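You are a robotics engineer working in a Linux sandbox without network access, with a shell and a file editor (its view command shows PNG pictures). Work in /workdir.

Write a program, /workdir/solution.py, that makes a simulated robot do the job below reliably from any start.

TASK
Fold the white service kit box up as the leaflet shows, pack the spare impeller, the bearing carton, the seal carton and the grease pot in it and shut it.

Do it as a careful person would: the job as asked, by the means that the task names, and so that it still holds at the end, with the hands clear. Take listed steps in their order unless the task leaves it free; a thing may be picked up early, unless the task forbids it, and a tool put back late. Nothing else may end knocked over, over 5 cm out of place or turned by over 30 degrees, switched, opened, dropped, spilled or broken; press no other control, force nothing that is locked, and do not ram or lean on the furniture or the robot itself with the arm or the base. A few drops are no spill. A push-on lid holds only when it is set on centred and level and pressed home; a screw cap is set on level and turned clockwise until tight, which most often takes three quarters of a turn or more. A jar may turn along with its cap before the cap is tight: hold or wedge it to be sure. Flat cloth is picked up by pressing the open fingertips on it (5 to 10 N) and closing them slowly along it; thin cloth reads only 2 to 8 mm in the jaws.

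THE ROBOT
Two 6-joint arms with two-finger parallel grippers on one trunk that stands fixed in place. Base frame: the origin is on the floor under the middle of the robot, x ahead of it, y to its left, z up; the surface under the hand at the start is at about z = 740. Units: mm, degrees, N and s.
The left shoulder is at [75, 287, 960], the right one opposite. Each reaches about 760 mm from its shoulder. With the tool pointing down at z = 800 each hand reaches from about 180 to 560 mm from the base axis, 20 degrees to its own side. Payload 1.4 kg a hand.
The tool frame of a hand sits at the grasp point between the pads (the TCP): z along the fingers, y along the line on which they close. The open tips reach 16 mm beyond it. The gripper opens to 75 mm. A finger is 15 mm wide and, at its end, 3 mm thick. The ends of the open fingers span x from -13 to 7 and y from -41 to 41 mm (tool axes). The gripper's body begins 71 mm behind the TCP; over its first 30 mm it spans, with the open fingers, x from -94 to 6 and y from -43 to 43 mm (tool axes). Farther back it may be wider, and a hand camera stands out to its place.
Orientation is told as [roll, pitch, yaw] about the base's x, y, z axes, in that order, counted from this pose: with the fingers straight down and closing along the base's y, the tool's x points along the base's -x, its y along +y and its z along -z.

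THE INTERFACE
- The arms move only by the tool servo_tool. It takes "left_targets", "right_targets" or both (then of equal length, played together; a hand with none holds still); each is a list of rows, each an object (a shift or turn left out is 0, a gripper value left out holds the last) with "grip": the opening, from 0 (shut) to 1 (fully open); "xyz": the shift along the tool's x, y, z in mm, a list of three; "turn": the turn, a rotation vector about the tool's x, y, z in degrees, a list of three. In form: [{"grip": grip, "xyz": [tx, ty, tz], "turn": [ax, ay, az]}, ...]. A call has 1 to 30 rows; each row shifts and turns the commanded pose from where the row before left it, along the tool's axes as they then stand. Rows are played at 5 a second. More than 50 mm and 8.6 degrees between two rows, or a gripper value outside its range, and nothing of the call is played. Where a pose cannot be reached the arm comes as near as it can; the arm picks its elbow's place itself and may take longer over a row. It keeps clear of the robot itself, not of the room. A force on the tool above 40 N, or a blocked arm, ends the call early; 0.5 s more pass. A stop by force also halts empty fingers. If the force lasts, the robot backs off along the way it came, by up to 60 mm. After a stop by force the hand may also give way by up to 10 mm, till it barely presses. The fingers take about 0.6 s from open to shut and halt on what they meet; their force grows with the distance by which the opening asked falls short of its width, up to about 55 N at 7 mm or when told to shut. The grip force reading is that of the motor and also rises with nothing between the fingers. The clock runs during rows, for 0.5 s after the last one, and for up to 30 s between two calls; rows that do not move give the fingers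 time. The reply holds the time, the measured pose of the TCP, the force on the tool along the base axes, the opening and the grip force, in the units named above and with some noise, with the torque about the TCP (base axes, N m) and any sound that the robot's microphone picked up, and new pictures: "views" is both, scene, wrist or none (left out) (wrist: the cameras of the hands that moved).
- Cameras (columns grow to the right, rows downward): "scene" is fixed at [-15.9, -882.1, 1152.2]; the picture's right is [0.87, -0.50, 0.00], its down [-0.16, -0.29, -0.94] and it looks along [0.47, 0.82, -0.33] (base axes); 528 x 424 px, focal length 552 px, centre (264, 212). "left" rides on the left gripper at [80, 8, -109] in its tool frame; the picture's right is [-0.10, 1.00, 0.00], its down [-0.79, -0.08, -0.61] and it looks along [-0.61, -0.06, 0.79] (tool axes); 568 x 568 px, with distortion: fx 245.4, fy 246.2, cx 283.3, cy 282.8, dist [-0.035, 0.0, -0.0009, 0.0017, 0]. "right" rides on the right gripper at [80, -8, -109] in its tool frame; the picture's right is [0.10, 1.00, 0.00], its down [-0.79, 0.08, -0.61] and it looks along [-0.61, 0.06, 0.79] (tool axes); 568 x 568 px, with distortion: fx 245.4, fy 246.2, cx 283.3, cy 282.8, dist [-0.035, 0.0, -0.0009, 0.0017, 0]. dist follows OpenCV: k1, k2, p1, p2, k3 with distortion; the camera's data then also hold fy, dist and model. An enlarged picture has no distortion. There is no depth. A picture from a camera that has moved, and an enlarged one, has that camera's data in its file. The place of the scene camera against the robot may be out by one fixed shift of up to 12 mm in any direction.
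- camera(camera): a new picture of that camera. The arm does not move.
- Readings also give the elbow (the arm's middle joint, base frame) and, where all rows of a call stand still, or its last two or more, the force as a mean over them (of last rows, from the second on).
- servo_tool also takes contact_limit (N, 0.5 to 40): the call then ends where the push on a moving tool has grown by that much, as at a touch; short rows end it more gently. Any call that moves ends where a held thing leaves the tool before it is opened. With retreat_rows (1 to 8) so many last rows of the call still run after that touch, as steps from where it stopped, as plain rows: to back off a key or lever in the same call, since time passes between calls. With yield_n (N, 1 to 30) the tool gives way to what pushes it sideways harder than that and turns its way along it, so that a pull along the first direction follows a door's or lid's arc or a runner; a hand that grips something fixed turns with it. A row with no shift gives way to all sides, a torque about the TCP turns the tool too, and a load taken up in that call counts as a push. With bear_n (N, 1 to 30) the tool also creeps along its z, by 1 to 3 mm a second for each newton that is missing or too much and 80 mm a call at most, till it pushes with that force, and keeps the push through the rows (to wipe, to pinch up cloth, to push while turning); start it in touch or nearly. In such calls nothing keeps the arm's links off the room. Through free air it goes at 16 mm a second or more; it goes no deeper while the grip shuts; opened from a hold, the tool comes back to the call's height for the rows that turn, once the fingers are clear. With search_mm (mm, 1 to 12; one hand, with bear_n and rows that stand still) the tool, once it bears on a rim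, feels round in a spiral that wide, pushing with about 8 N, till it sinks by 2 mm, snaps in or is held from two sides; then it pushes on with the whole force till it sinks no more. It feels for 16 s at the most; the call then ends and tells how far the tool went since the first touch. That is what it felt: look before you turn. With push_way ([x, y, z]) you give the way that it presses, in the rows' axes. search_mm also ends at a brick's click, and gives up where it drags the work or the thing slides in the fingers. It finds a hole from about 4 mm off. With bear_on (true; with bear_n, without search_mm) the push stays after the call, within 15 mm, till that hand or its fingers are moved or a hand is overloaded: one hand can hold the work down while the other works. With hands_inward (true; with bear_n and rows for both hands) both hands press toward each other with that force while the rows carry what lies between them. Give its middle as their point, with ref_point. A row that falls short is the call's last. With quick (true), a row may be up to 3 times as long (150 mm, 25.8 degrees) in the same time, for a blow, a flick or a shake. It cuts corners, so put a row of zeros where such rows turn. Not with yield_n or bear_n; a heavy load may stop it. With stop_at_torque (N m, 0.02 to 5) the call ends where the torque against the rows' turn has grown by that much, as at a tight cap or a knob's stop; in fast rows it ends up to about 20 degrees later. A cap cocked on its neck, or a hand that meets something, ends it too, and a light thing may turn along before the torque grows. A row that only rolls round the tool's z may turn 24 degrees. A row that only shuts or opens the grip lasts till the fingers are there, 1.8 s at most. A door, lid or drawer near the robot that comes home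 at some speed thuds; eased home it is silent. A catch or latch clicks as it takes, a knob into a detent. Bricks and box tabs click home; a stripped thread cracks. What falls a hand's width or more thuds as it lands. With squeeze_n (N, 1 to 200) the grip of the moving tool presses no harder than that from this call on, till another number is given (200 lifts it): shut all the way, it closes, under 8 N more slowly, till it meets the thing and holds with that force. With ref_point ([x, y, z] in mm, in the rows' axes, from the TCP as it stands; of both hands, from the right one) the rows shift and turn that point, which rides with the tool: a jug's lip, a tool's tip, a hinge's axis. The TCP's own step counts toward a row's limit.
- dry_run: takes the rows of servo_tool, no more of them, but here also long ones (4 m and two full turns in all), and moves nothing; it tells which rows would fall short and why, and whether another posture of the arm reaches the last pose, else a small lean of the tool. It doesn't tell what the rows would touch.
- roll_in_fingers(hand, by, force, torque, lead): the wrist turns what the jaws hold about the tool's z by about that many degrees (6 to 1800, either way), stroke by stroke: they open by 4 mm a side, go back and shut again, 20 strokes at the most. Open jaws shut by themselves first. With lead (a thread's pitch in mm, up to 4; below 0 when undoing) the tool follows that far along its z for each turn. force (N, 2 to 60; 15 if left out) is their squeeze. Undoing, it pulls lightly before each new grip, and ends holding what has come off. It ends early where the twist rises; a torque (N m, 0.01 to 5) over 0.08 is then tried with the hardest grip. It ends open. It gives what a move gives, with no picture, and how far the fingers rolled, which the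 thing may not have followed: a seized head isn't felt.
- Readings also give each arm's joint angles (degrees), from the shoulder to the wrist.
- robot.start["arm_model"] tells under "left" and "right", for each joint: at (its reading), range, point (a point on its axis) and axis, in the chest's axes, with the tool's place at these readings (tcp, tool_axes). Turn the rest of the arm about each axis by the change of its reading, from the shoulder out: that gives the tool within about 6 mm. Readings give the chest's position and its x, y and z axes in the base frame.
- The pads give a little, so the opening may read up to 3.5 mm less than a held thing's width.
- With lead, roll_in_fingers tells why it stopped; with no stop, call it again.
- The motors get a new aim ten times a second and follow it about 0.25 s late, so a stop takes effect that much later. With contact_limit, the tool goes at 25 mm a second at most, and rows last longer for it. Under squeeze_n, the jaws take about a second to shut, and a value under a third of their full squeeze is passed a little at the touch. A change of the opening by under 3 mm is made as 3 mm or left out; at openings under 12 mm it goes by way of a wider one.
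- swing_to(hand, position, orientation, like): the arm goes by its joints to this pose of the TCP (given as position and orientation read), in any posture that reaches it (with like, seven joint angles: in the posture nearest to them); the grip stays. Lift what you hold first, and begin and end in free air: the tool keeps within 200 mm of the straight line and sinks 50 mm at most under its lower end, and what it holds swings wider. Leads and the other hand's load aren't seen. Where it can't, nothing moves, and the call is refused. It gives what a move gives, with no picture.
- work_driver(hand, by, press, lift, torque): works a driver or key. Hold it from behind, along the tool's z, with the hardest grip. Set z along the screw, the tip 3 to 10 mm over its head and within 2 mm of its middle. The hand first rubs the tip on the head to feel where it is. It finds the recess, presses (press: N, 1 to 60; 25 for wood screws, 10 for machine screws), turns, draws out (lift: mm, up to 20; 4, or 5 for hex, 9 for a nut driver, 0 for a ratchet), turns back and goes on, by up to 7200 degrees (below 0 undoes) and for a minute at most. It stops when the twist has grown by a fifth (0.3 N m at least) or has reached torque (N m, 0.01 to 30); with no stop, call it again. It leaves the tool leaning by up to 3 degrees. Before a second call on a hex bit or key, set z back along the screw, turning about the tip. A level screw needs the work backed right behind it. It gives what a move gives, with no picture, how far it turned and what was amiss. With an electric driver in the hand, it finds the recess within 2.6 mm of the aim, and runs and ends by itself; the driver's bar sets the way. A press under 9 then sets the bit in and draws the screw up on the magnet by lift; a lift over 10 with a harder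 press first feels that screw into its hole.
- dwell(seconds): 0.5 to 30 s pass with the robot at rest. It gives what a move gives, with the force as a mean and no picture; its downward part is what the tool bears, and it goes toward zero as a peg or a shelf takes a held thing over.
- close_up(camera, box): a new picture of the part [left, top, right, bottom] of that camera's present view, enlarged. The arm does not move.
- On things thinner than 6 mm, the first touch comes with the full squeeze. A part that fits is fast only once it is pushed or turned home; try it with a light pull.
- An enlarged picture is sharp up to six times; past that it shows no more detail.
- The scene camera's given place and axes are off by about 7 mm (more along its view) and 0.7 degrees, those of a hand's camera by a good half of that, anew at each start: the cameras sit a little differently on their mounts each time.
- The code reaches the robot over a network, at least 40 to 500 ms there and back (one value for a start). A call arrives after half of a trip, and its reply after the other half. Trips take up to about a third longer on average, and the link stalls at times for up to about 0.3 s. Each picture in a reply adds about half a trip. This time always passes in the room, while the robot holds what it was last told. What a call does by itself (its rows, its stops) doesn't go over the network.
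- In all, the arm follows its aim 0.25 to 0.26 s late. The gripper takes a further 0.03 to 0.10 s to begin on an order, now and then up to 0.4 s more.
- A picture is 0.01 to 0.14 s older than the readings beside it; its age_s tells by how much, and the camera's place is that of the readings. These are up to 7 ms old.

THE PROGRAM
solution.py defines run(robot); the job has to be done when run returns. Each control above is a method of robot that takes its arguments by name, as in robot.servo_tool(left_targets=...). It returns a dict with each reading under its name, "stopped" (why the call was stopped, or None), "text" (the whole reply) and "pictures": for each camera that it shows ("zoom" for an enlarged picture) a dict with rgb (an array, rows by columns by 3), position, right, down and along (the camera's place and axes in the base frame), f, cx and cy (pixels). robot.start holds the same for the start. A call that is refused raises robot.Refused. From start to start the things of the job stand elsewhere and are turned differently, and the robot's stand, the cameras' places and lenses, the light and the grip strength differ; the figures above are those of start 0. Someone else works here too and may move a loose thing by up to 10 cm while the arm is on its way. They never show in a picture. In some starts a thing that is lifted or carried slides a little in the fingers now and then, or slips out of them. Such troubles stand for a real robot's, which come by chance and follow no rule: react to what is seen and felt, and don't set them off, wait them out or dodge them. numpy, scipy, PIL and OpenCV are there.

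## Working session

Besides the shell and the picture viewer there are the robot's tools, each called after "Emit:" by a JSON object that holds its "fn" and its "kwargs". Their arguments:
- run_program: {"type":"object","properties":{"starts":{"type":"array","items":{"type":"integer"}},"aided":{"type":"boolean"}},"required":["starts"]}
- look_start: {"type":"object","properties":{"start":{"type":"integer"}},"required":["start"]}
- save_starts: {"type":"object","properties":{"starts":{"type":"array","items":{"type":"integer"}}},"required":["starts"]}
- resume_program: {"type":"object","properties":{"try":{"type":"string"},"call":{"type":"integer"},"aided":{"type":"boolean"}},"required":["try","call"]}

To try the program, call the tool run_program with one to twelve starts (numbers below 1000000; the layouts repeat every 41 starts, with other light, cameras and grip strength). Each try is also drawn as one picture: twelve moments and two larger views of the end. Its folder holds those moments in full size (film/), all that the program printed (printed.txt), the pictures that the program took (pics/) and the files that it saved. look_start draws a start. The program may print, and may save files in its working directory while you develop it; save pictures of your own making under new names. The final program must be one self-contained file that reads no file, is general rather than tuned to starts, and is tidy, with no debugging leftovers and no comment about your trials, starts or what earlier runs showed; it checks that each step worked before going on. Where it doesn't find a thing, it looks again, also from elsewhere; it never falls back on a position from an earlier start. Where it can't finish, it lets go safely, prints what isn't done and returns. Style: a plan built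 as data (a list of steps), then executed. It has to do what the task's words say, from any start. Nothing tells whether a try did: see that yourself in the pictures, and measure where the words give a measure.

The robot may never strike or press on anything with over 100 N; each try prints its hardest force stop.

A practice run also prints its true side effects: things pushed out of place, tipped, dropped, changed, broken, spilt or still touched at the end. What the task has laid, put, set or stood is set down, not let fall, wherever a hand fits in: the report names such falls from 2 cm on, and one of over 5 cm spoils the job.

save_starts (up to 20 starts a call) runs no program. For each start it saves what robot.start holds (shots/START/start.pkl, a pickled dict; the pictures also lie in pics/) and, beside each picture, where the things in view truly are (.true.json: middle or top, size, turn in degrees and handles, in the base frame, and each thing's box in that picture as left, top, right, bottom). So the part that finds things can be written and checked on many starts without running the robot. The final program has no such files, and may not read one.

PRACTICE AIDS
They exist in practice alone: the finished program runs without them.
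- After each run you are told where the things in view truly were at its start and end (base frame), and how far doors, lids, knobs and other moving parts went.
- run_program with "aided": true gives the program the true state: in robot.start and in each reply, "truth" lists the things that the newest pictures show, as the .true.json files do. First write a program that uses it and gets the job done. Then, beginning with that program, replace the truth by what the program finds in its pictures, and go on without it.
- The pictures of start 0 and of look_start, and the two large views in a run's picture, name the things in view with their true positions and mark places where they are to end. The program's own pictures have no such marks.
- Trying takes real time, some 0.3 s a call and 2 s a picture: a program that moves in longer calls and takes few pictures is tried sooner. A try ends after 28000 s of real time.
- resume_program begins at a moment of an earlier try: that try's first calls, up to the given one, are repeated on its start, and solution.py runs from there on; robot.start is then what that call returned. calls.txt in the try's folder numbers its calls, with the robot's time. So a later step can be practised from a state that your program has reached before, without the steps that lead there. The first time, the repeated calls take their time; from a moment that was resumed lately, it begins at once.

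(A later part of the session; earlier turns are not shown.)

```bash
cd /workdir; cat src/p3_motion.py
```

```text
# --------------------------------------------------------------------------- moving

@dataclass
class Aim:
    """A wish for one hand: its point `at` (tool frame) is at p and exerts this force and torque."""
    p: np.ndarray
    axes: np.ndarray
    opening: float
    at: np.ndarray = field(default_factory=lambda: TIP * Z)
    force: np.ndarray = field(default_factory=lambda: np.zeros(3))
    torque: np.ndarray = field(default_factory=lambda: np.zeros(3))
    bite: float = 0.0       # the fingers are told to close this much farther than `opening`
    shape: dict = field(default_factory=dict)       # the creases' angles expected by then
    touching: tuple = ()    # the panels that the fingers may touch

    @property
    def tcp(self):
        return self.p - self.axes @ self.at

    def shifted(self, by):
        return replace(self, p=self.p + by)

    def eased(self):
        return replace(self, force=np.zeros(3), torque=np.zeros(3))

    def backed(self, by):
        """The same pose drawn back along the fingers, without force."""
        return self.eased().shifted(-by * self.axes[:, 2])

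    def toward(self, other, share):
        def mix(name):
            return getattr(self, name) + (getattr(other, name) - getattr(self, name)) * share
        axes = self.axes @ spin(rotvec(self.axes.T @ other.axes) * share)
        return Aim(mix("p"), axes, mix("opening"), mix("at"), mix("force"), mix("torque"), mix("bite"))


def other(hand):
    return HANDS[1 - HANDS.index(hand)]


def soft_min(margins):
    return -6 * np.log(np.exp(-np.fromiter(margins, float) / 6).sum())


class Rig:
    """The robot with what is believed about it: moves are wished in true coordinates."""

    def __init__(self, robot):
        self.robot, self.reply, self.belief = robot, robot.start, Belief()
        self.command, self.wished, self.heading, self.aim, self.grip = {}, {}, {}, {}, {}
        self.heard = ""
        self.adrift = set()     # hands whose commanded pose is known only roughly
        for hand in HANDS:
            self.forget_command(hand)
            self.grip[hand] = FULL_OPENING

    @property
    def box(self):
        return self.belief.box

    # readings

    def read_pose(self, hand):
        angles = Rotation.from_euler("xyz", self.reply[hand + "_orientation"], degrees=True)
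        return np.array(self.reply[hand + "_position"], float), angles.as_matrix() @ DOWN

    def opening(self, hand):
        return self.reply[hand + "_gripper_width"]

    def felt(self, hand):
        """The force with which the tool pushes on its surroundings."""
        return -np.array(self.reply[hand + "_wrist_force"], float)

    def link_angles(self, hand):
        """The joint readings corrected for flex and backlash."""
        q = joints_for(hand, *self.read_pose(hand))
        links, lead = chain(hand, q), joints_for(hand, *self.command[hand]) - q
        band = friction(links)[0]
        load = weight_torque(links) - (lead - np.clip(lead, -band, band)) * STIFFNESS
        return q + FLEX * load - BACKLASH * np.clip(lead / 0.3, -1, 1)

    def pose(self, hand):
        return self.belief.true_pose(hand, self.link_angles(hand))

    def where(self, hand, at=None):
        p, axes = self.pose(hand)
        return p + axes @ (self.aim[hand].at if at is None else at)

    def here(self, hand):
        """An aim for the pose that the hand has now, without any force."""
        return Aim(self.where(hand), self.pose(hand)[1], self.opening(hand), self.aim[hand].at, bite=self.aim[hand].bite)

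    def capsules(self, hand):
        return arm_capsules(hand, self.link_angles(hand) + self.belief.x[SLOT[hand]][:6], self.opening(hand))

    # pictures

    def view(self, camera, window=None, picture=None):
        """A picture with its true camera pose, the link angles and the camera's stated mount."""
        if picture is None and window is None:
            picture = self.robot.camera(camera=camera)["pictures"][camera]
        elif picture is None:
            picture = self.robot.close_up(camera=camera, box=[int(c) for c in window])["pictures"]["zoom"]
        view = View(picture)
        view.hidden = [np.concatenate(part) for part in zip(*map(self.capsules, HANDS))]
        p, axes = (np.zeros(3), np.eye(3)) if camera == "scene" else self.read_pose(camera)
        q = None if camera == "scene" else self.link_angles(camera)
        mount = axes.T @ (view.eye - p), axes.T @ view.axes
        view.eye, view.axes = self.belief.camera(camera, q, mount, self.belief.x)
        return view, q, mount

    def look(self, camera, sweep=(), window=None):
        """Take a picture and fit the box to it."""
        view, q, mount = self.view(camera, window)
        return self.belief.see_box(camera, view, q, mount, sweep)

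    def look_at_fingers(self, hand):
        view, _, mount = self.view(hand, (170, 130, 400, 360))
        return self.belief.see_fingers(hand, view, mount)

    # commands

    def forget_command(self, hand):
        """The robot has made the measured pose the commanded one."""
        self.command[hand] = self.read_pose(hand)
        self.wished[hand], self.heading[hand] = joints_for(hand, *self.command[hand]), np.zeros(6)
        bite = self.aim[hand].bite if hand in self.aim else 0
        p, axes = self.pose(hand)
        self.aim[hand] = Aim(p + axes[:, 2] * TIP, axes, self.opening(hand), bite=bite)

    def posture(self, hand, aim):
        """The link angles for an aim, their chain, and the joint torques that its push takes."""
        q = self.belief.link_angles(hand, aim.tcp, aim.axes)
        links = chain(hand, q)
        return q, links, cross(links[2], aim.p - links[3]) @ aim.force / 1000 + links[2] @ aim.torque

    def command_for(self, hand, aim):
        """The pose to command so that the soft, sticky joints bring the tool to the aim."""
        q, links, push = self.posture(hand, aim)
        self.heading[hand] = np.clip(self.heading[hand] + (q - self.wished[hand]) / 0.15, -1, 1)
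        self.wished[hand] = q
        band, bias = friction(links)
        lead = band * self.heading[hand] - bias + push / STIFFNESS
        q = q - FLEX * (weight_torque(links) - push) + BACKLASH * np.clip(lead / 0.3, -1, 1) + lead
        if joint_room(q) < -3:
            raise Trouble(f"the {hand} arm can't reach {aim.p.round()}")
        return chain(hand, np.clip(q, LIMITS[:, 0] + 0.3, LIMITS[:, 1] - 0.3))[:2]

    def move(self, paths, step=10.0, swing=4.0, rest=0, rows_per_call=30, **options):
        """Lead hands through lists of aims, with at most `step` mm and `swing` degrees to a row."""
        saved = dict(self.wished), dict(self.heading)
        poses = {hand: [] for hand in paths}
        last = dict(self.aim)
        try:
            for stage in zip(*paths.values()):
                count = 1
                for hand, aim in zip(paths, stage):
                    before = last[hand]
                    count = max(count, norm(aim.tcp - before.tcp) / step, norm(aim.force - before.force) / 4,
                                norm(rotvec(before.axes.T @ aim.axes)) / swing, abs(aim.opening - before.opening) / 25)
                count = int(np.ceil(count - 1e-3))
                for hand, aim in zip(paths, stage):
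                    between = [last[hand].toward(aim, k / count) for k in range(1, count + 1)]
                    poses[hand] += [(*self.command_for(hand, a), max(a.opening - a.bite, 0)) for a in between]
                    last[hand] = aim
        except Trouble:
            self.wished, self.heading = saved
            raise
        self.aim = last
        self.play({hand: path + path[-1:] * rest for hand, path in poses.items()}, rows_per_call, **options)

    def play(self, poses, rows_per_call, persist=False, **options):
        """Send commanded poses as rows; with persist, go on when the card slips from the fingers."""
        rows, stages = {hand: [] for hand in poses}, []
        before = dict(self.command)
        for k, stage in enumerate(zip(*poses.values())):
            steps = {hand: (p - self.command[hand][0], rotvec(self.command[hand][1].T @ axes))
                     for hand, (p, axes, _) in zip(poses, stage)}
            count = int(max(max(norm(shift) / 49, norm(angle) / 8.5) for shift, angle in steps.values())) + 1
            stages += [k] * count
            for hand, (p, axes, grip) in zip(poses, stage):
                (shift, angle), now = steps[hand], self.command[hand][1]
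                for _ in range(count):
                    row = {"xyz": (now.T @ shift / count).tolist(), "turn": (angle / count).tolist()}
                    if abs(grip - self.grip[hand]) > 0.05:
                        row["grip"], self.grip[hand] = float(np.clip(grip / FULL_OPENING, 0, 1)), grip
                    rows[hand].append(row)
                    now = now @ spin(angle / count)
                self.command[hand] = p, axes
        for first in range(0, len(stages), rows_per_call):
            targets = {hand + "_targets": part[first:first + rows_per_call] for hand, part in rows.items()}
            self.reply = self.robot.servo_tool(**targets, **options)
            stop, short = self.reply["stopped"], "short" in self.reply["text"]
            self.heard += " ".join(re.findall(r"heard:.*", self.reply["text"]))
            if not stop and not short:
                continue
            self.adrift.update(poses if short else HANDS)
            if persist and "left the tool" in (stop or ""):
                k = stages[first + int(re.search(r"row (\d+)", stop).group(1)) - 1]
                count = len(poses[hand]) - k
                left = {h: poses[h][k:] if h in poses else [(*before[h], self.grip[h])] * count for h in HANDS}
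                self.command = {h: self.read_pose(h) for h in HANDS}
                self.grip.update(dict.fromkeys(poses, -1))
                return self.play(left, rows_per_call, persist - 1, **options)
            for hand in poses if short else HANDS:
                self.forget_command(hand)
                self.grip[hand] = -1
            raise Trouble(stop or "a move fell short")

    def wait(self, seconds):
        self.reply = self.robot.dwell(seconds=seconds)

    def go(self, hand, *aims, **options):
        self.move({hand: list(aims)}, **options)

    def land(self, aims):
        """Set fingertips down lightly at their aims, then press where they have come to rest."""
        self.move({hand: [aim.eased().shifted(10 * Z)] for hand, aim in aims.items()}, step=15)
        self.move({hand: [replace(aim.eased(), force=-2 * Z)] for hand, aim in aims.items()}, step=4, rest=1)
        off = {hand: self.where(hand) - aim.p for hand, aim in aims.items()}
        self.move({hand: [aim.shifted(off[hand])] for hand, aim in aims.items()})
        return off

    def follow(self, hand, aims, limit, settle=2):
        """Go from aim to aim against a springy load, adding up to `limit` N where the tool trails."""
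        extra = np.zeros(3)
        for k, aim in enumerate(aims + aims[-1:] * settle):
            miss = aim.p - self.where(hand, aim.at)
            if k >= len(aims) and norm(miss) < 2.5:
                break
            self.go(hand, replace(aim, force=aim.force + extra))
            _, _, joints, at = self.posture(hand, aim)[1]
            levers = cross(joints, aim.p - at)
            give = np.radians(levers.T @ (levers / STIFFNESS[:, None])) / 1000
            extra += 0.7 * np.linalg.solve(give, aim.p - self.where(hand))
            extra *= min(1, limit / (norm(extra) + 1e-6))

    # travel through free air

    def room(self, hand, q, opening, others, box):
        """How far the arm at these angles keeps from the robot, the table, the box and the leaflet."""
        segments, radii = arm_capsules(hand, q, opening)
        points, sizes = beads(segments, radii)
        return min(body_room(segments, radii), arm_room((segments, radii), others) - 10,
                   (points[:, 2] - sizes).min() - TABLE - 10, (leaflet_room(points) - sizes).min() + 20,
                   (box.distances(points) - sizes).min(), 4 * joint_room(q) + 10)

    def route(self, hand, start, goal, opening):
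        """Joint angles that lead from start to goal clear of everything."""
        others, box = self.capsules(other(hand)), self.box
        ends = [self.room(hand, q, opening, others, box) - 2 for q in (start, goal)]

        def clear(a, b):
            for share in np.linspace(0, 1, int(abs(b - a).max() / 2.5) + 2):
                q = a + (b - a) * share
                need = min(22, *(max(room, -15) + abs(q - end).max() * 0.6 for room, end in zip(ends, (start, goal))))
                if self.room(hand, q, opening, others, box) < need:
                    return False
            return True

        def raised(q, by):
            p, axes = chain(hand, q)[:2]
            return np.clip(joints_for(hand, p + by * Z, axes), LIMITS[:, 0] + 5, LIMITS[:, 1] - 5)

        if clear(start, goal):
            return [start, goal]
        random = np.random.default_rng(0)
        for attempt in range(150):
            lift, scatter = (30, 70, 120, 180)[attempt % 4], min(attempt // 4, 6) * np.array([4, 2, 2, 4, 4, 6])
            path = [start] + [raised(q + random.normal(size=6) * scatter, lift) for q in (start, goal)] + [goal]
            if all(clear(a, b) for a, b in zip(path, path[1:])):
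                return path
        raise Trouble(f"no free way for the {hand} arm")

    def travel(self, hand, aim):
        """Go to an aim through free air."""
        offsets = self.belief.x[SLOT[hand]][:6]
        if hand in self.adrift:
            self.forget_command(hand)
            self.reply = self.robot.swing_to(hand=hand, position=self.reply[hand + "_position"],
                                             orientation=self.reply[hand + "_orientation"])
            self.adrift.discard(hand)
        start, goal = (self.belief.link_angles(hand, a.tcp, a.axes) for a in (self.aim[hand], aim))
        path = self.route(hand, start + offsets, goal + offsets, max(aim.opening, self.opening(hand)))
        aims = []
        for a, b in zip(path, path[1:]):
            count = int(abs(b - a).max() / 5) + 1
            for k in range(1, count + 1):
                p, axes = self.belief.true_pose(hand, a + (b - a) * k / count - offsets)
                aims.append(replace(aim, p=p + axes @ aim.at, axes=axes))
        self.go(hand, *aims[:-1], aims[-1].toward(aim, 1), step=45, swing=8, rest=1)

    def park(self, hand):
        self.travel(hand, Aim(np.array([290, -400.0 * side_of(hand), 930]), turn(Z, -15 * side_of(hand)) @ DOWN, FULL_OPENING))

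    def approach(self, hand, aim, sweep=None):
        """Travel to an aim; the other arm first makes way if it stands in the room needed."""
        sweep = self.sweep(hand, [aim]) if sweep is None else sweep
        if arm_room(sweep, self.capsules(other(hand))) < 35:
            self.park(other(hand))
        try:
            self.travel(hand, aim)
        except Trouble:
            self.park(other(hand))
            self.travel(hand, aim)

    # choosing among the ways to do a thing

    def sweep(self, hand, aims):
        """The capsules that an arm fills at these aims, both truly and as commanded."""
        parts, steps = [], aims[:1]
        for a, b in zip(aims, aims[1:]):
            count = int(max(norm(b.tcp - a.tcp) / 30, norm(rotvec(a.axes.T @ b.axes)) / 13)) + 1
            steps += [a.toward(b, k / count) for k in range(1, count + 1)]
        for aim in steps:
            q, _, push = self.posture(hand, aim)
            parts += [arm_capsules(hand, q + lead, aim.opening) for lead in (self.belief.x[SLOT[hand]][:6], push / STIFFNESS)]
        return [np.concatenate(part) for part in zip(*parts)]

    def margins(self, hand, aim, box):
        """By how much an aim keeps from each limit, in about comparable units."""
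        q, links, push = self.posture(hand, aim)
        commanded = q + push * (FLEX + 1 / STIFFNESS) + friction(links)[0] * np.tanh(2 * push)
        margins = {"joints": min(joint_room(q), joint_room(commanded))}
        if margins["joints"] > 0:
            segments, radii = arm_capsules(hand, q + self.belief.x[SLOT[hand]][:6], aim.opening)
            points, sizes = beads(segments, radii)
            shaft = (points - aim.tcp) @ aim.axes[:, 2] < -12
            gaps, fingers = box.distances(points) - sizes, np.arange(len(sizes)) % len(radii) < 8
            for name in aim.touching:
                gaps[INDEX[name], fingers] = np.inf
            margins.update(
                load=40 * (1 - abs(push) / MOST_TORQUE).min(),
                lag=(MOST_LAG - norm(chain(hand, commanded)[0] - links[0])) / 2,
                body=min(body_room(segments, radii), body_room(*arm_capsules(hand, commanded, aim.opening))) / 1.5,
                leaflet=(leaflet_room(points) - sizes).min() / 1.5,
                table=2 * ((points[:, 2] - sizes)[shaft].min() - TABLE),
                card=6 + 2 * gaps[:, shaft].min())
        return margins

    def rank(self, path, ways, hands=HANDS, keep=1):
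        """The best of the ways to call path(box, *way), as (score, hand, way, aims, margins)."""
        box, shapes, best = self.box, {}, []
        for way in ways:
            aims = path(box, *way)
            for hand in hands:
                least = {}
                for aim in aims:
                    key = tuple(aim.shape.items())
                    if key not in shapes:
                        shapes[key] = box.folded(aim.shape)
                    for name, margin in self.margins(hand, aim, shapes[key]).items():
                        least[name] = min(margin, least.get(name, np.inf))
                    score = soft_min(least.values())
                    if min(least.values()) <= 0 or (len(best) == keep and score <= best[-1][0]):
                        break
                else:
                    best = sorted(best + [(score, hand, way, aims, least)], key=lambda entry: -entry[0])[:keep]
        return best

    def choose(self, path, ways, hands=HANDS):
        """The hand and the way that suit a one-handed move best."""
        best = self.rank(path, ways, hands)
        if not best:
            raise Trouble("neither arm can do that where the box lies")
        return best[0][1:3]

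    def choose_pair(self, path, ways, helping, helps, margin):
        """The best hand and way for a move, and the best way for the other hand to help."""
        ways, helps, best = list(ways), list(helps), (-np.inf,)
        for hand in HANDS:
            workers = self.rank(path, ways, [hand], keep=12)
            helpers = self.rank(helping, helps, [other(hand)], keep=len(helps)) if workers else []
            sweeps = {}
            for score, _, way, aims, _ in workers:
                sweep = self.sweep(hand, aims)
                for k, helper in enumerate(helpers):
                    if soft_min([score, helper[0]]) < best[0] + 0.5:
                        break
                    joint = margin(aims, helper[3])
                    if joint <= 0 or soft_min([score, helper[0], joint]) < best[0] + 0.5:
                        continue
                    if k not in sweeps:
                        sweeps[k] = self.sweep(other(hand), helper[3])
                    gap = arm_room(sweep, sweeps[k])
                    if gap > 6:
                        best = max(best, (soft_min([score, helper[0], joint, gap / 2]), hand, way, helper[2]))
        if len(best) == 1:
            raise Trouble("the arms can't do that together where the box lies")
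        return best[1:]
```

```bash
cd /workdir; cat src/p4_folding.py
```

```text
# --------------------------------------------------------------------------- folding

CREASE_MOMENT = 1.35e-3     # N m for each mm of a crease's length, once it yields
CREASE_YIELD, CREASE_SET = 10.0, 0.56
SETTING_TIME = 5.0          # s for which a fold is held; it then keeps 0.6 of its angle


def rest_after(angle):
    """The angle to which a crease springs back from this one."""
    return CREASE_SET * max(angle - CREASE_YIELD, 0)


def crease_moment(name, rest, angle):
    """The moment that holds a crease at an angle, N m."""
    share = np.clip((angle - rest) / (rest / CREASE_SET + CREASE_YIELD - rest), 0, 1)
    return CREASE_MOMENT * norm(PANEL[name].corners[1] - PANEL[name].corners[0]) * share


def crease_frame(box, name, along):
    """A point on a crease, the ways out to the panel when flat, along the crease and up."""
    panel = PANEL[name]
    out, axis, up = (box.way(way, panel.parent) for way in (panel.out, panel.axis, Z))
    return box.point(panel.hinge, panel.parent) + axis * along, out, axis, up


def edge_spots(name):
    """Places along a crease from which the panel's far edge is straight ahead."""
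    panel = PANEL[name]
    offsets = panel.corners - panel.hinge
    ends = offsets[offsets @ panel.out > panel.width - 0.5] @ panel.axis
    shares = (0.4, 0.6) if name == "inner wall" else (0.2, 0.5, 0.8)
    return [ends.min() + np.ptp(ends) * share for share in shares]


def rolled(out, up, roll, flip, lean):
    """Tool axes that close across a crease, with the hand's top rolled inward and leaned along it."""
    y, z = flip * (out * cosd(roll) + up * sind(roll)), out * sind(roll) - up * cosd(roll)
    return np.c_[cross(y, z), y, z] @ turn(Y, lean)


def lowest_x(axes):
    """The x of the fingertips' end that comes lowest."""
    return 0.5 - 5.5 * np.clip(axes[2, 0] * 10, -1, 1)


def pressing(spots, force, against=np.zeros(3), shape=None):
    """The path and its variants for shut fingers that press the card down at one of these spots."""
    def path(box, spot, heading, ahead, aside):
        axes = tool_axes(np.array([ahead, aside, -1]), turn(Z, heading) @ X)
        aim = Aim(box.point([*spot, CARD]), axes, 0, np.array([lowest_x(axes), 0, TIP]), against - force * Z, shape=shape or {})
        return [aim, aim.backed(55)]
    return path, product(spots, range(0, 360, 45), (-0.2, 0.1, 0.4), (-0.8, -0.4, 0, 0.4, 0.8))


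def twist(work, hold):
    """A margin against the box turning on the table between a push and the hand that holds it."""
    return min(25 * (1 - abs(cross(aim.p - hold[0].p, aim.force)[2]) / (36 * -hold[0].force[2])) for aim in work)


class Hold:
    """While it lasts, the helping hand presses the card down, and the working hand is at its first aim."""

    def __init__(self, rig, path, ways, helping, helps):
        self.rig, self.path, self.helping = rig, path, helping
        self.hand, self.way, self.help = rig.choose_pair(path, ways, helping, helps, twist)

    def __enter__(self):
        rig, helper = self.rig, other(self.hand)
        aims = self.path(rig.box, *self.way)
        rig.approach(self.hand, aims[0])
        rig.look(self.hand)
        press, above = self.helping(rig.box, *self.help)
        rig.travel(helper, above)
        rig.land({helper: press})
        rig.belief.nudged(1.5, 0.4)
        rig.look(self.hand)
        return self

    def __exit__(self, *trouble):
        rig, helper = self.rig, other(self.hand)
        rig.belief.nudged(3, 0.8)
        rig.go(helper, rig.aim[helper].eased(), rig.aim[helper].backed(75), step=20)


def observe(rig, hand, angles):
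    """Look at creases that should have come to rest at about these angles."""
    for name, angle in angles.items():
        rig.belief.expect(name, angle, 25)
    rig.look(hand, sweep=list(angles))


def lift_edge(rig, name, enough=7):
    """Start a fold: one fingertip presses inside the crease, the other squeezes the edge, the hand rolls."""
    width = PANEL[name].width

    def straddle(box, along, flip, roll, press=0.0, lift=0.0, squeeze=False):
        hinge, out, _, up = crease_frame(box, name, along)
        axes, opening = rolled(out, up, roll, flip, 0), FULL_OPENING - (9 + roll / 6) * squeeze
        force = lift * (up * cosd(roll) - out * sind(roll))
        tip = np.array([lowest_x(axes), -flip * (opening / 2 + np.clip(1.5 + roll / 3, 0, 3)), TIP])
        return Aim(hinge - out * (FULL_OPENING - 7 - width) + up * CARD / 2, axes, opening, tip,
                   force - press * up - 5 * squeeze * out, cross(flip * axes[:, 1] * opening / 1000, force), 26 * squeeze)

    def path(box, *way):
        return [straddle(box, *way, 22, 19, 4, True), straddle(box, *way, -3, 20, 0, True), straddle(box, *way, -3).shifted(35 * Z)]

    def at(*state):
        return straddle(box, *way, *state).shifted(off)

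    hand, way = rig.choose(path, product(edge_spots(name), (1, -1)))
    rig.approach(hand, path(rig.box, *way)[-1], rig.sweep(hand, path(rig.box, *way)))
    rig.look(hand)
    for _ in range(6):
        box = rig.box
        off = rig.land({hand: straddle(box, *way, -3.5, 20)})[hand]
        rig.go(hand, at(-3.5, 20, -1, True), rest=3, squeeze_n=7)
        rig.go(hand, at(-3.5, 20, -1, True), rest=3, squeeze_n=10)
        rig.go(hand, at(3, 20, 5, True), swing=1.5)
        for a in (9, 15, 22):
            rig.go(hand, at(a, 20, 4.5, True), swing=0.8)
        rig.go(hand, at(5, 14, 0, True), at(5, 8), at(5).shifted(8 * Z), at(-3).shifted(40 * Z), rest=1)
        rig.belief.nudged(4, 1)
        observe(rig, hand, {name: box.angle(name) + 8})
        if rig.box.angle(name) >= enough:
            break
    rig.go(hand, at(-3).shifted(75 * Z), step=25, squeeze_n=200)


def raise_edge(rig, name, angle, tip=None, thrust=10):
    """Start a fold: the pad of an open finger thrusts against the edge of `tip` and carries it up."""
    tip = tip or name
    width = (PANEL[tip].hinge - PANEL[name].hinge) @ PANEL[name].out + PANEL[tip].width

    def touch(box, along, flip, skew, a, onward=0.0, thrust=0.0, lead=0.0):
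        hinge, out, _, up = crease_frame(box, name, along)
        axes = rolled(out, up, 0.2 * a - 5, flip, 0) @ turn(Z, skew)
        pad = np.array([0.5, flip * FULL_OPENING / 2, TIP - min(width * sind(box.angle(name)) + CARD / 2, 10)])
        force = onward * (up * cosd(a) - out * sind(a)) - thrust * (out * cosd(a) + up * sind(a))
        return Aim(hinge + width * (out * cosd(a + lead) + up * sind(a + lead)), axes, FULL_OPENING, pad, force, shape={name: a})

    def path(box, *way):
        rest = box.angle(name)
        beside = touch(box, *way, rest).shifted(7 * box.way(PANEL[name].out, PANEL[name].parent))
        return [beside.shifted(40 * Z), beside, *[touch(box, *way, a, need, thrust) for a in (rest, angle)]]

    need = crease_moment(name, 0, 90) / width * 1000
    out = rig.box.way(PANEL[name].out)
    with Hold(rig, path, product(edge_spots(tip), (1, -1), (0, -12, 12)), *pressing(behind(name), 2.2 * thrust, 0.35 * thrust * out)) as hold:
        hand, way, box = hold.hand, hold.way, rig.box
        rest, beside = box.angle(name), path(box, *way)[1]
        rig.go(hand, beside.shifted(8 * Z))
        rig.go(hand, replace(beside, force=-1.5 * Z), step=4, rest=1)
        rig.go(hand, touch(box, *way, rest, -1.5, 2), rest=1)
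        rig.go(hand, touch(box, *way, rest, -1, thrust))
        low, a, extra = rig.where(hand)[2] - width * sind(rest), rest, 0.0
        for _ in range(25):
            aim = touch(box, *way, a, need + extra, thrust * min(1, (110 - a) / 80), 300 / width)
            rig.go(hand, aim, step=3)
            before, a = a, np.degrees(np.arcsin(np.clip((rig.where(hand)[2] - low) / width, 0, 1)))
            extra += 0.6 * (a - before < 120 / width)
            if a > angle or (touch(box, *way, a).p - rig.where(hand)) @ out > 25:
                break
        rig.go(hand, rig.here(hand).shifted(5 * out), path(box, *way)[0].shifted(30 * Z))
    observe(rig, hand, {name: rest_after(a)} if name != "back wall" else {name: 2, "lid": rest_after(a)})


def behind(name, backs=(50, 90, 130)):
    """Places on a panel's parent that lie behind its crease."""
    panel, parent = PANEL[name], PANEL[PANEL[name].parent]
    spots = [panel.hinge - panel.out * back + panel.axis * along for back in backs for along in range(-60, 61, 30)]
    return [tuple(spot[:2]) for spot in spots if (spot @ parent.normals.T < (parent.corners * parent.normals).sum(1) - 14).all()]


def pushing(box, name, along, roll, flip, lean, need, depth, opening=0):
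    """A finger whose back touches a panel's outside near its edge; `need` N at the edge turn the panel."""
    panel = PANEL[name]
    out, radial, onward = box.way(panel.out), box.way(panel.out, name), box.way(Z, name)
    angle = (atand(radial[2], radial @ out) + 45) % 360 - 45
    edge = box.point(panel.hinge + panel.axis * along + panel.out * panel.width - Z * CARD / 2, name)
    axes = rolled(out, Z, roll, flip, lean)
    if angle < 90 + roll:       # the edge lies against the finger's back, where only friction carries it up
        p = edge + (out * sind(roll) - Z * cosd(roll)) * depth + flip * axes[:, 1] * (3 + depth / 6)
        slope = min(90 - angle, 9 - roll)
        force = (Z * sind(slope) - out * cosd(slope)) * need / sind(angle + slope)
    else:
        p = edge - radial * depth * 0.8 - onward * (1 + 3.5 * cosd(angle - 90 - roll))
        force = onward * need * panel.width / (panel.width - depth * 0.8)
    return Aim(p, axes, opening, np.array([lowest_x(axes), -flip * opening / 2, TIP]), force)


def fold_over(rig, name, angle, spots):
    """Push a lifted panel over to an angle while the other hand holds its parent down."""
    width = PANEL[name].width

    def path(box, along, flip, lean, first, last):
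        rest, out = box.angle(name), box.way(PANEL[name].out)

        def at(a):
            roll, depth = np.interp(a, (30, 90), (first, last)), np.interp(a, (60, 90), (min(width * sind(rest), 12), 12))
            need = 1100 * crease_moment(name, rest, a + 4) / width
            return replace(pushing(box.folded({name: a}), name, along, roll, flip, lean, need, depth), shape={name: a})
        beside = at(rest).eased().shifted(8 * out)
        pushes = [at(a) for a in np.linspace(rest, angle, 13)]
        back = [at(a).eased() for a in np.linspace(angle, 0.55 * angle, 4)[1:]]
        return [beside.shifted(30 * Z), beside, *pushes, *back, back[-1].shifted(4 * out + 35 * Z)]

    ways = product(edge_spots(name), (1, -1), (-25, 0, 25, 45), np.array([-30, -20]) + max(rig.box.angle(name), 10), (0, 20))
    with Hold(rig, path, ways, *pressing(spots, 20)) as hold:
        hand, aims = hold.hand, path(rig.box, *hold.way)
        rig.go(hand, aims[0], aims[1].shifted(8 * Z), step=15)
        rig.go(hand, replace(aims[1], force=-1.5 * Z), replace(aims[2], force=aims[2].force - Z), step=4, rest=1)
        for k in range(3, 15, 2):
            rig.go(hand, *aims[k:k + 2], step=4)
        rig.wait(SETTING_TIME)
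        rig.go(hand, *aims[-4:], step=15)
    observe(rig, hand, {name: 0.6 * angle})


def twist_ear(rig, name, spots, last=154):
    """Pinch an ear from above and turn it round its crease while the other hand holds the base."""
    ear, side = PANEL[name], PANEL[name].parent

    def path(box, flip, upright, lean, ahead):
        rest = box.angle(name)

        def at(a, opening=CARD, upright=upright):
            shape = {side: upright, name: a}
            bent = box.folded(shape)
            out, top = bent.way(ear.out, name), bent.way(PANEL[side].out, name)
            pinch = bent.point(ear.hinge + ear.out * (32 if flip < 0 else 36) + PANEL[side].out * 2, name)
            axes = tool_axes(-top * cosd(lean) + out * sind(lean), flip * out)
            torque = bent.way(ear.axis, name) * crease_moment(name, rest, a) * (opening == CARD)
            return Aim(pinch, axes, opening, torque=torque, bite=9 * (opening == CARD), shape=shape, touching=(name, side))
        first, final = replace(at(rest + ahead, 60), p=at(rest, 60, box.angle(side)).p, shape={}), at(90, 30, 87)
        return [first.backed(40), first, *[at(a) for a in np.linspace(rest + ahead, last, 6)],
                at(90, upright=87).eased(), final, final.backed(40)]

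    ways = product((1, -1), (78, 85), (-20, 0, 20), (0, 15))
    with Hold(rig, path, ways, *pressing(spots, 12)) as hold:
        hand, aims = hold.hand, path(rig.box, *hold.way)
        rig.go(hand, *aims[:2])
        rig.go(hand, aims[2], rest=3, squeeze_n=30)
        rig.go(hand, *aims[3:-3], swing=7, rest=1)
        rig.wait(SETTING_TIME)
        rig.go(hand, *aims[-3:], swing=8, step=15, squeeze_n=200)
    observe(rig, hand, {name: 0.6 * last, side: 82})


def raise_back(rig, angle=75):
    """Fold the back wall: one hand keeps it flat, the other pinches a side and tips the tray up."""
    def tipped(a):
        return {"back wall": a, "lying": "back wall"}

    def path(box, u, flip, lean):
        def at(a, opening=CARD, lift=0.0):
            bent = box.folded(tipped(a))
            axes = tool_axes(bent.way([0, sind(lean), -cosd(lean)]), bent.way(flip * Y))
            return Aim(bent.point([u, -15, 35]), axes, opening, force=lift * bent.way(Z), bite=9 * (opening == CARD),
                       shape=tipped(a), touching=("left side", "right side"))
        lifting = [at(a, lift=2.5) for a in np.linspace(0, angle, 7)[1:]]
        return [at(0, 30).backed(45), at(0, 30), at(0), *lifting, *[at(a) for a in np.linspace(angle, 0, 5)[1:]], at(0, 30), at(0, 30).backed(45)]

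    ways = product((-96.5, 96.5), (1, -1), (15, 30, 45, 55))
    with Hold(rig, path, ways, *pressing([(u, v) for u in (-15, 15) for v in (112, 122)], 14, shape=tipped(angle))) as hold:
        hand, aims = hold.hand, path(rig.box, *hold.way)
        rig.go(hand, *aims[:2])
        rig.go(hand, aims[2], rest=3, squeeze_n=30)
        for aim in aims[3:9]:
            rig.go(hand, aim, swing=5)
        rig.wait(SETTING_TIME)
        rig.go(hand, *aims[9:11], swing=5)
        rig.go(other(hand), rig.aim[other(hand)].eased(), rig.aim[other(hand)].eased().shifted(70 * Z), step=20)
        rig.go(hand, *aims[11:], swing=5, squeeze_n=200)
    observe(rig, hand, {"back wall": 0.6 * angle, "lid": rig.box.angle("lid")})


def swing_lid(rig, last=165):
    """Put the shut fingers behind the lifted lid and push it up and over, so that both its creases set."""
    def shape(a):
        return {"back wall": min(a, 90), "lid": max(a - 90, 0)}

    def path(box, along, flip, first, lean):
        rest = box.angle("back wall") + box.angle("lid")

        def at(a, off=0.0, force=1.5, deep=1):
            bent = box.folded(shape(a))
            roll, under = np.interp(a, (20, 100, 160), (first, -25, -10)), np.interp(a, (20, 60, 150), (15, 20, 80))
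            gap = max(under * sind(roll + 90 - a), 0) + 4 + off
            axes = rolled(box.way(Y), Z, roll, flip, lean)
            return Aim(bent.point([along, 343 - under * deep, -gap], "flap"), axes, 0, force=bent.way(force * Z, "flap"),
                       shape=shape(a), touching=("flap",))
        back = [replace(at(a, force=0), shape={}, touching=("flap", "lid")) for a in np.linspace(last, 80, 4)[1:]]
        return [at(rest, 12, 0, -1.5), at(rest, 12, 0), *map(at, np.r_[np.linspace(rest, 125, 7), np.linspace(125, last, 4)[1:]]), *back, back[-1].backed(40)]

    ways = product((-45, 0, 45), (1, -1), (-55, -40), (-30, 0, 30))
    with Hold(rig, path, ways, *pressing(product((-45, 0, 45), (-40, -25)), 14, shape=shape(125))) as hold:
        hand, aims = hold.hand, path(rig.box, *hold.way)
        rig.go(hand, *aims[:9], step=15)
    for name, angle in shape(125).items():
        rig.belief.expect(name, angle, 10)
    rig.park(other(hand))
    rig.go(hand, *aims[9:-4], step=15)
    rig.wait(SETTING_TIME)
    rig.go(hand, *aims[-4:], step=20)
    observe(rig, hand, {"back wall": 46, "lid": 40})


def carry(rig, goal):
    """Pinch a standing wall and slide the box to a new place."""
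    change = np.array(goal) - rig.box.place
    change[2] = (change[2] + 180) % 360 - 180

    def path(box, u, v, flip, lean):
        thick = CARD if abs(u) > 90 else 10
        axes = rolled(box.way(X if thick == CARD else Y), Z, 0, flip, lean)
        first = Aim(box.point([u, v, 36]), axes, thick, bite=9, touching=tuple(INDEX))
        aims = []
        for share in np.linspace(0, 1, 5):
            moved = Box(box.place + change * share, box.angles)
            aims.append(replace(first, p=moved.point([u, v, 36]), axes=moved.axes @ box.axes.T @ axes, shape={"place": tuple(moved.place)}))
        before, after = (replace(aim, opening=30, bite=0) for aim in (aims[0], aims[-1]))
        return [before.backed(40), before, *aims, after, after.backed(40)]

    spots = (-96.5, -30), (96.5, -30), (-30, -83.2), (30, -83.2)
    hand, way = rig.choose(path, [(*spot, flip, lean) for spot, flip, lean in product(spots, (1, -1), (-30, 0, 30))])
    aims = path(rig.box, *way)
    rig.approach(hand, aims[0], rig.sweep(hand, aims))
    rig.look(hand)
    aims = path(rig.box, *way)
    rig.go(hand, *aims[:2])
    rig.go(hand, aims[2], rest=3, squeeze_n=30)
    rig.go(hand, *aims[3:-2], step=12, rest=2)
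    rig.belief.x[PLACE] += change
    rig.go(hand, *aims[-2:], squeeze_n=200)
    rig.belief.nudged(4, 3)
    observe(rig, hand, {})


def twist_panel(rig, name, pinches, carried, last):
    """Pinch a panel of the lid and turn it round its crease while the other hand holds the base.

    `pinches` are places on the flat blank; `carried` are the angles by which the lid may give way meanwhile."""
    panel, moving = PANEL[name], (name, "back wall", "lid")

    def path(box, pinch, flip, lean, ahead, given):
        rest = np.array([box.angle(crease) for crease in moving])

        def at(angles, opening=CARD):
            shape = dict(zip(moving, angles))
            bent, inward = box.folded(shape), turn(Z, lean) @ -Y
            axes = tool_axes(bent.way(inward, name), bent.way(flip * cross(inward, Z), name))
            torque = bent.way(panel.axis, name) * crease_moment(name, rest[0], angles[0]) * (opening == CARD)
            return Aim(bent.point([*pinch, CARD / 2], name), axes, opening, torque=torque, bite=9 * (opening == CARD),
                       shape=shape, touching=(name,))
        first, final = rest + [ahead, 0, 0], np.array([last, *(rest[1:] + given * np.array([0.6, 0.4]))])
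        start = replace(at(first, 40), p=at(rest).p, shape={})
        loose = max(0.6 * last, first[0]), *(rest[1:] + final[1:]) / 2
        return [start.backed(35), start, *map(at, np.linspace(first, final, 7)), at(loose).eased(), at(loose, 22), at(loose, 22).backed(30)]

    ways = product(pinches, (1, -1), (-45, -30, -15, 0, 15, 30, 45), (0, 20), carried)
    with Hold(rig, path, ways, *pressing(product((-55, 0, 55), (-45, -10)), 12)) as hold:
        hand, aims = hold.hand, path(rig.box, *hold.way)
        rig.go(hand, *aims[:2])
        rig.go(hand, aims[2], rest=3, squeeze_n=40)
        for aim in aims[3:-3]:
            rig.go(hand, aim, swing=7, persist=2)
        rig.wait(SETTING_TIME)
        rig.go(hand, *aims[-3:], swing=8, step=15, squeeze_n=200, persist=2)
    observe(rig, hand, {name: 0.6 * last, "back wall": rig.box.angle("back wall"), "lid": rig.box.angle("lid")})


def shut_lid(rig):
    """Push the lid down; the other hand's fingers stand on the front wall as a ramp that guides the flap in."""
    def ramp(box, u, lean, aside):
        axes = tool_axes(box.way([aside, sind(lean), -cosd(lean)]), box.way(Y))
        aim = Aim(box.point([u, -82.5, 54]), axes, 0, np.array([-5, 0, TIP]), -8 * Z)
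        return [aim, aim.backed(50)]

    def path(box, along, flip, lean, last):
        back, lid = box.angle("back wall"), box.angle("lid")

        def at(a, force, off=0.0):
            upright = np.interp(a, (back + lid, 140), (back, 90))
            shape = {"back wall": upright, "lid": a - upright}
            bent, axes = box.folded(shape), rolled(box.way(Y), Z, np.interp(a, (45, 180), (-60, last)), flip, lean)
            return Aim(bent.point([along, np.interp(a, (45, 100), (282, 250)), -off - np.interp(a, (45, 90, 160), (8, 4, 0))], "lid"), axes, 0,
                       force=bent.way([0, 0.2 * force, force], "lid"), shape=shape, touching=("lid",))
        closing = [at(a, np.interp(a, (back + lid, 160), (0.5, 3))) for a in np.linspace(back + lid, 160, 7)]
        return [at(back + lid, 0, 15).backed(35), at(back + lid, 0, 15), *closing, at(165, 6), at(170, 6), at(180, 4), at(180, 12)]

    with Hold(rig, path, product((-30, 0, 30), (1, -1), (-30, 0, 30), (-30, -15)), ramp, product((-25, 0, 25), (25, 32), (-0.3, 0, 0.3))) as hold:
        hand, aims = hold.hand, path(rig.box, *hold.way)
        rig.heard = ""
        for aim in aims[:-2]:
            rig.go(hand, aim, step=8)
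    for aim in aims[-2:]:
        rig.go(hand, aim, step=4, rest=2)
    rig.wait(SETTING_TIME)
    rig.go(hand, aims[-1].eased(), aims[-1].eased().shifted(25 * Z), step=5)
    rig.go(hand, aims[-1].eased().shifted(90 * Z), step=20)
    observe(rig, hand, {"back wall": 90, "lid": 90})


def roll_front(rig, opening=58):
    """Push the front wall up and the inner wall over it, then squeeze the two until the tabs click."""
    names = "front wall", "wall top", "inner wall"

    def straddle(box, along, flip, lean, v, z, gap, roll=0, inner=False, **load):
        """The fingertip outside the wall, or the inner one, is at v and z."""
        axes = rolled(box.way(-Y), Z, roll, flip, lean)
        return Aim(box.point([-along, v, z]), axes, gap, np.array([lowest_x(axes), (0.5 - inner) * flip * gap, TIP]),
                   shape=dict(zip(names, (90, 90, np.interp(z, (14, 52), (90, 10))))), **load)

    def path(box, roll, *way):
        rest, out = [box.angle(name) for name in names], box.way(-Y)

        def push(angles, need):
            shape = dict(zip(names, angles))
            tilt = np.interp(sum(angles), (40, 120), (-10, roll))
            return replace(pushing(box.folded(shape), "inner wall", way[0], tilt, *way[1:], need, 14, opening), shape=shape)
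        beside = push(rest, 0).shifted(10 * out)
        rising = [push((a, rest[1] + 4, rest[2] + 3), 2.5) for a in np.linspace(rest[0] + 10, 90, 5)]
        over = [push((88, a, 10), 4) for a in np.linspace(15, 60, 4)]
        down = [straddle(box, *way, -48, z, 56, inner=True, force=pull * out - 7 * Z) for z, pull in ((59, 2), (49, 1.5), (43, 0))]
        shut = [straddle(box, *way, -88, 7, 10, tilt, force=-5 * Z, bite=10, touching=names) for tilt in (5, -6, 10)]
        return [beside.shifted(40 * Z), beside, *rising, *over, *down, *shut]

    ways = product((0, 10), (-15, 15), (1, -1), (-20, 0, 20))
    with Hold(rig, path, ways, *pressing([(u, v) for u in (-20, 0, 20) for v in (30, 50)], 18)) as hold:
        hand, box, way, aims = hold.hand, rig.box, hold.way[1:], path(rig.box, *hold.way)
        rig.go(hand, *aims[:2])
        for aim in aims[2:-3]:
            rig.go(hand, aim, step=6, persist=3)
        rig.heard = ""
        for down in (3, 10, 16):
            rig.go(hand, straddle(box, *way, -87.5, 6, 31, 5, force=-down * Z), step=5, rest=1, squeeze_n=10, persist=3)
            if rig.where(hand)[2] < TABLE + 11:
                break
        for aim, squeeze in zip(aims[-3:], (45, 45, 8)):
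            rig.go(hand, aim, rest=3, squeeze_n=squeeze, persist=3)
        free, top = straddle(box, *way, -95, 10, 24), straddle(box, *way, -83.5, 54, 0)
        rig.go(hand, free, free.backed(58), top.shifted(12 * Z), step=20, squeeze_n=200)
        rig.go(hand, top, replace(top, force=-18 * Z), step=4, rest=2)
        rig.go(hand, top, top.backed(40), step=15)
    observe(rig, hand, dict.fromkeys(names, 90))


def drag(rig, goal, spots, force=12):
    """Slide the box over the table, pressing it down with both hands."""
    start = rig.box.place
    change = np.array(goal) - start
    change[2] = (change[2] + 180) % 360 - 180
    count = int(max(norm(change[:2]) / 20, abs(change[2]) / 5)) + 1

    def path(box, spot, heading, ahead, aside, count=1):
        axes = tool_axes(np.array([ahead, aside, -1]), turn(Z, heading) @ X)
        points = [Box(start + change * share, box.angles).point([*spot, CARD]) for share in np.linspace(0, 1, count + 1)]
        pull = unit(points[1] - points[0]) * 0.42 * force
        aims = [Aim(p, axes, 0, np.array([lowest_x(axes), 0, TIP]), pull - force * Z) for p in points]
        return [aims[0].eased().shifted(40 * Z), *aims, aims[-1].eased().shifted(40 * Z)]

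    ways = [list(product(part, range(0, 360, 90), (-0.2, 0.1, 0.4, 0.7), (-0.4, 0, 0.4))) for part in spots]
    hand, *chosen = rig.choose_pair(path, ways[0], path, ways[1], lambda *_: 99)
    paths = {h: path(rig.box, *way, count) for h, way in zip((hand, other(hand)), chosen)}
    rig.approach(hand, paths[hand][0])
    rig.travel(other(hand), paths[other(hand)][0])
    rig.move({h: [aims[1].eased(), replace(aims[1], force=-force * Z), *aims[1:-1]] for h, aims in paths.items()}, step=8, rest=2)
    spots = [rig.where(h) for h in paths]
    rig.move({h: [rig.here(h), rig.here(h).shifted(60 * Z)] for h in paths}, step=20)
    before = [aims[1].p for aims in paths.values()]
    turned = atand(*(spots[1] - spots[0])[1::-1]) - atand(*(before[1] - before[0])[1::-1])
    middle = np.mean(spots, 0) + turn(Z, turned) @ (rig.box.origin - np.mean(before, 0))
    rig.belief.x[PLACE] = *middle[:2], start[2] + (turned + 180) % 360 - 180
    rig.belief.nudged(4 + 0.15 * norm(change[:2]), 2 + 0.15 * abs(change[2]))
    for h in paths:
        rig.look(h)
```

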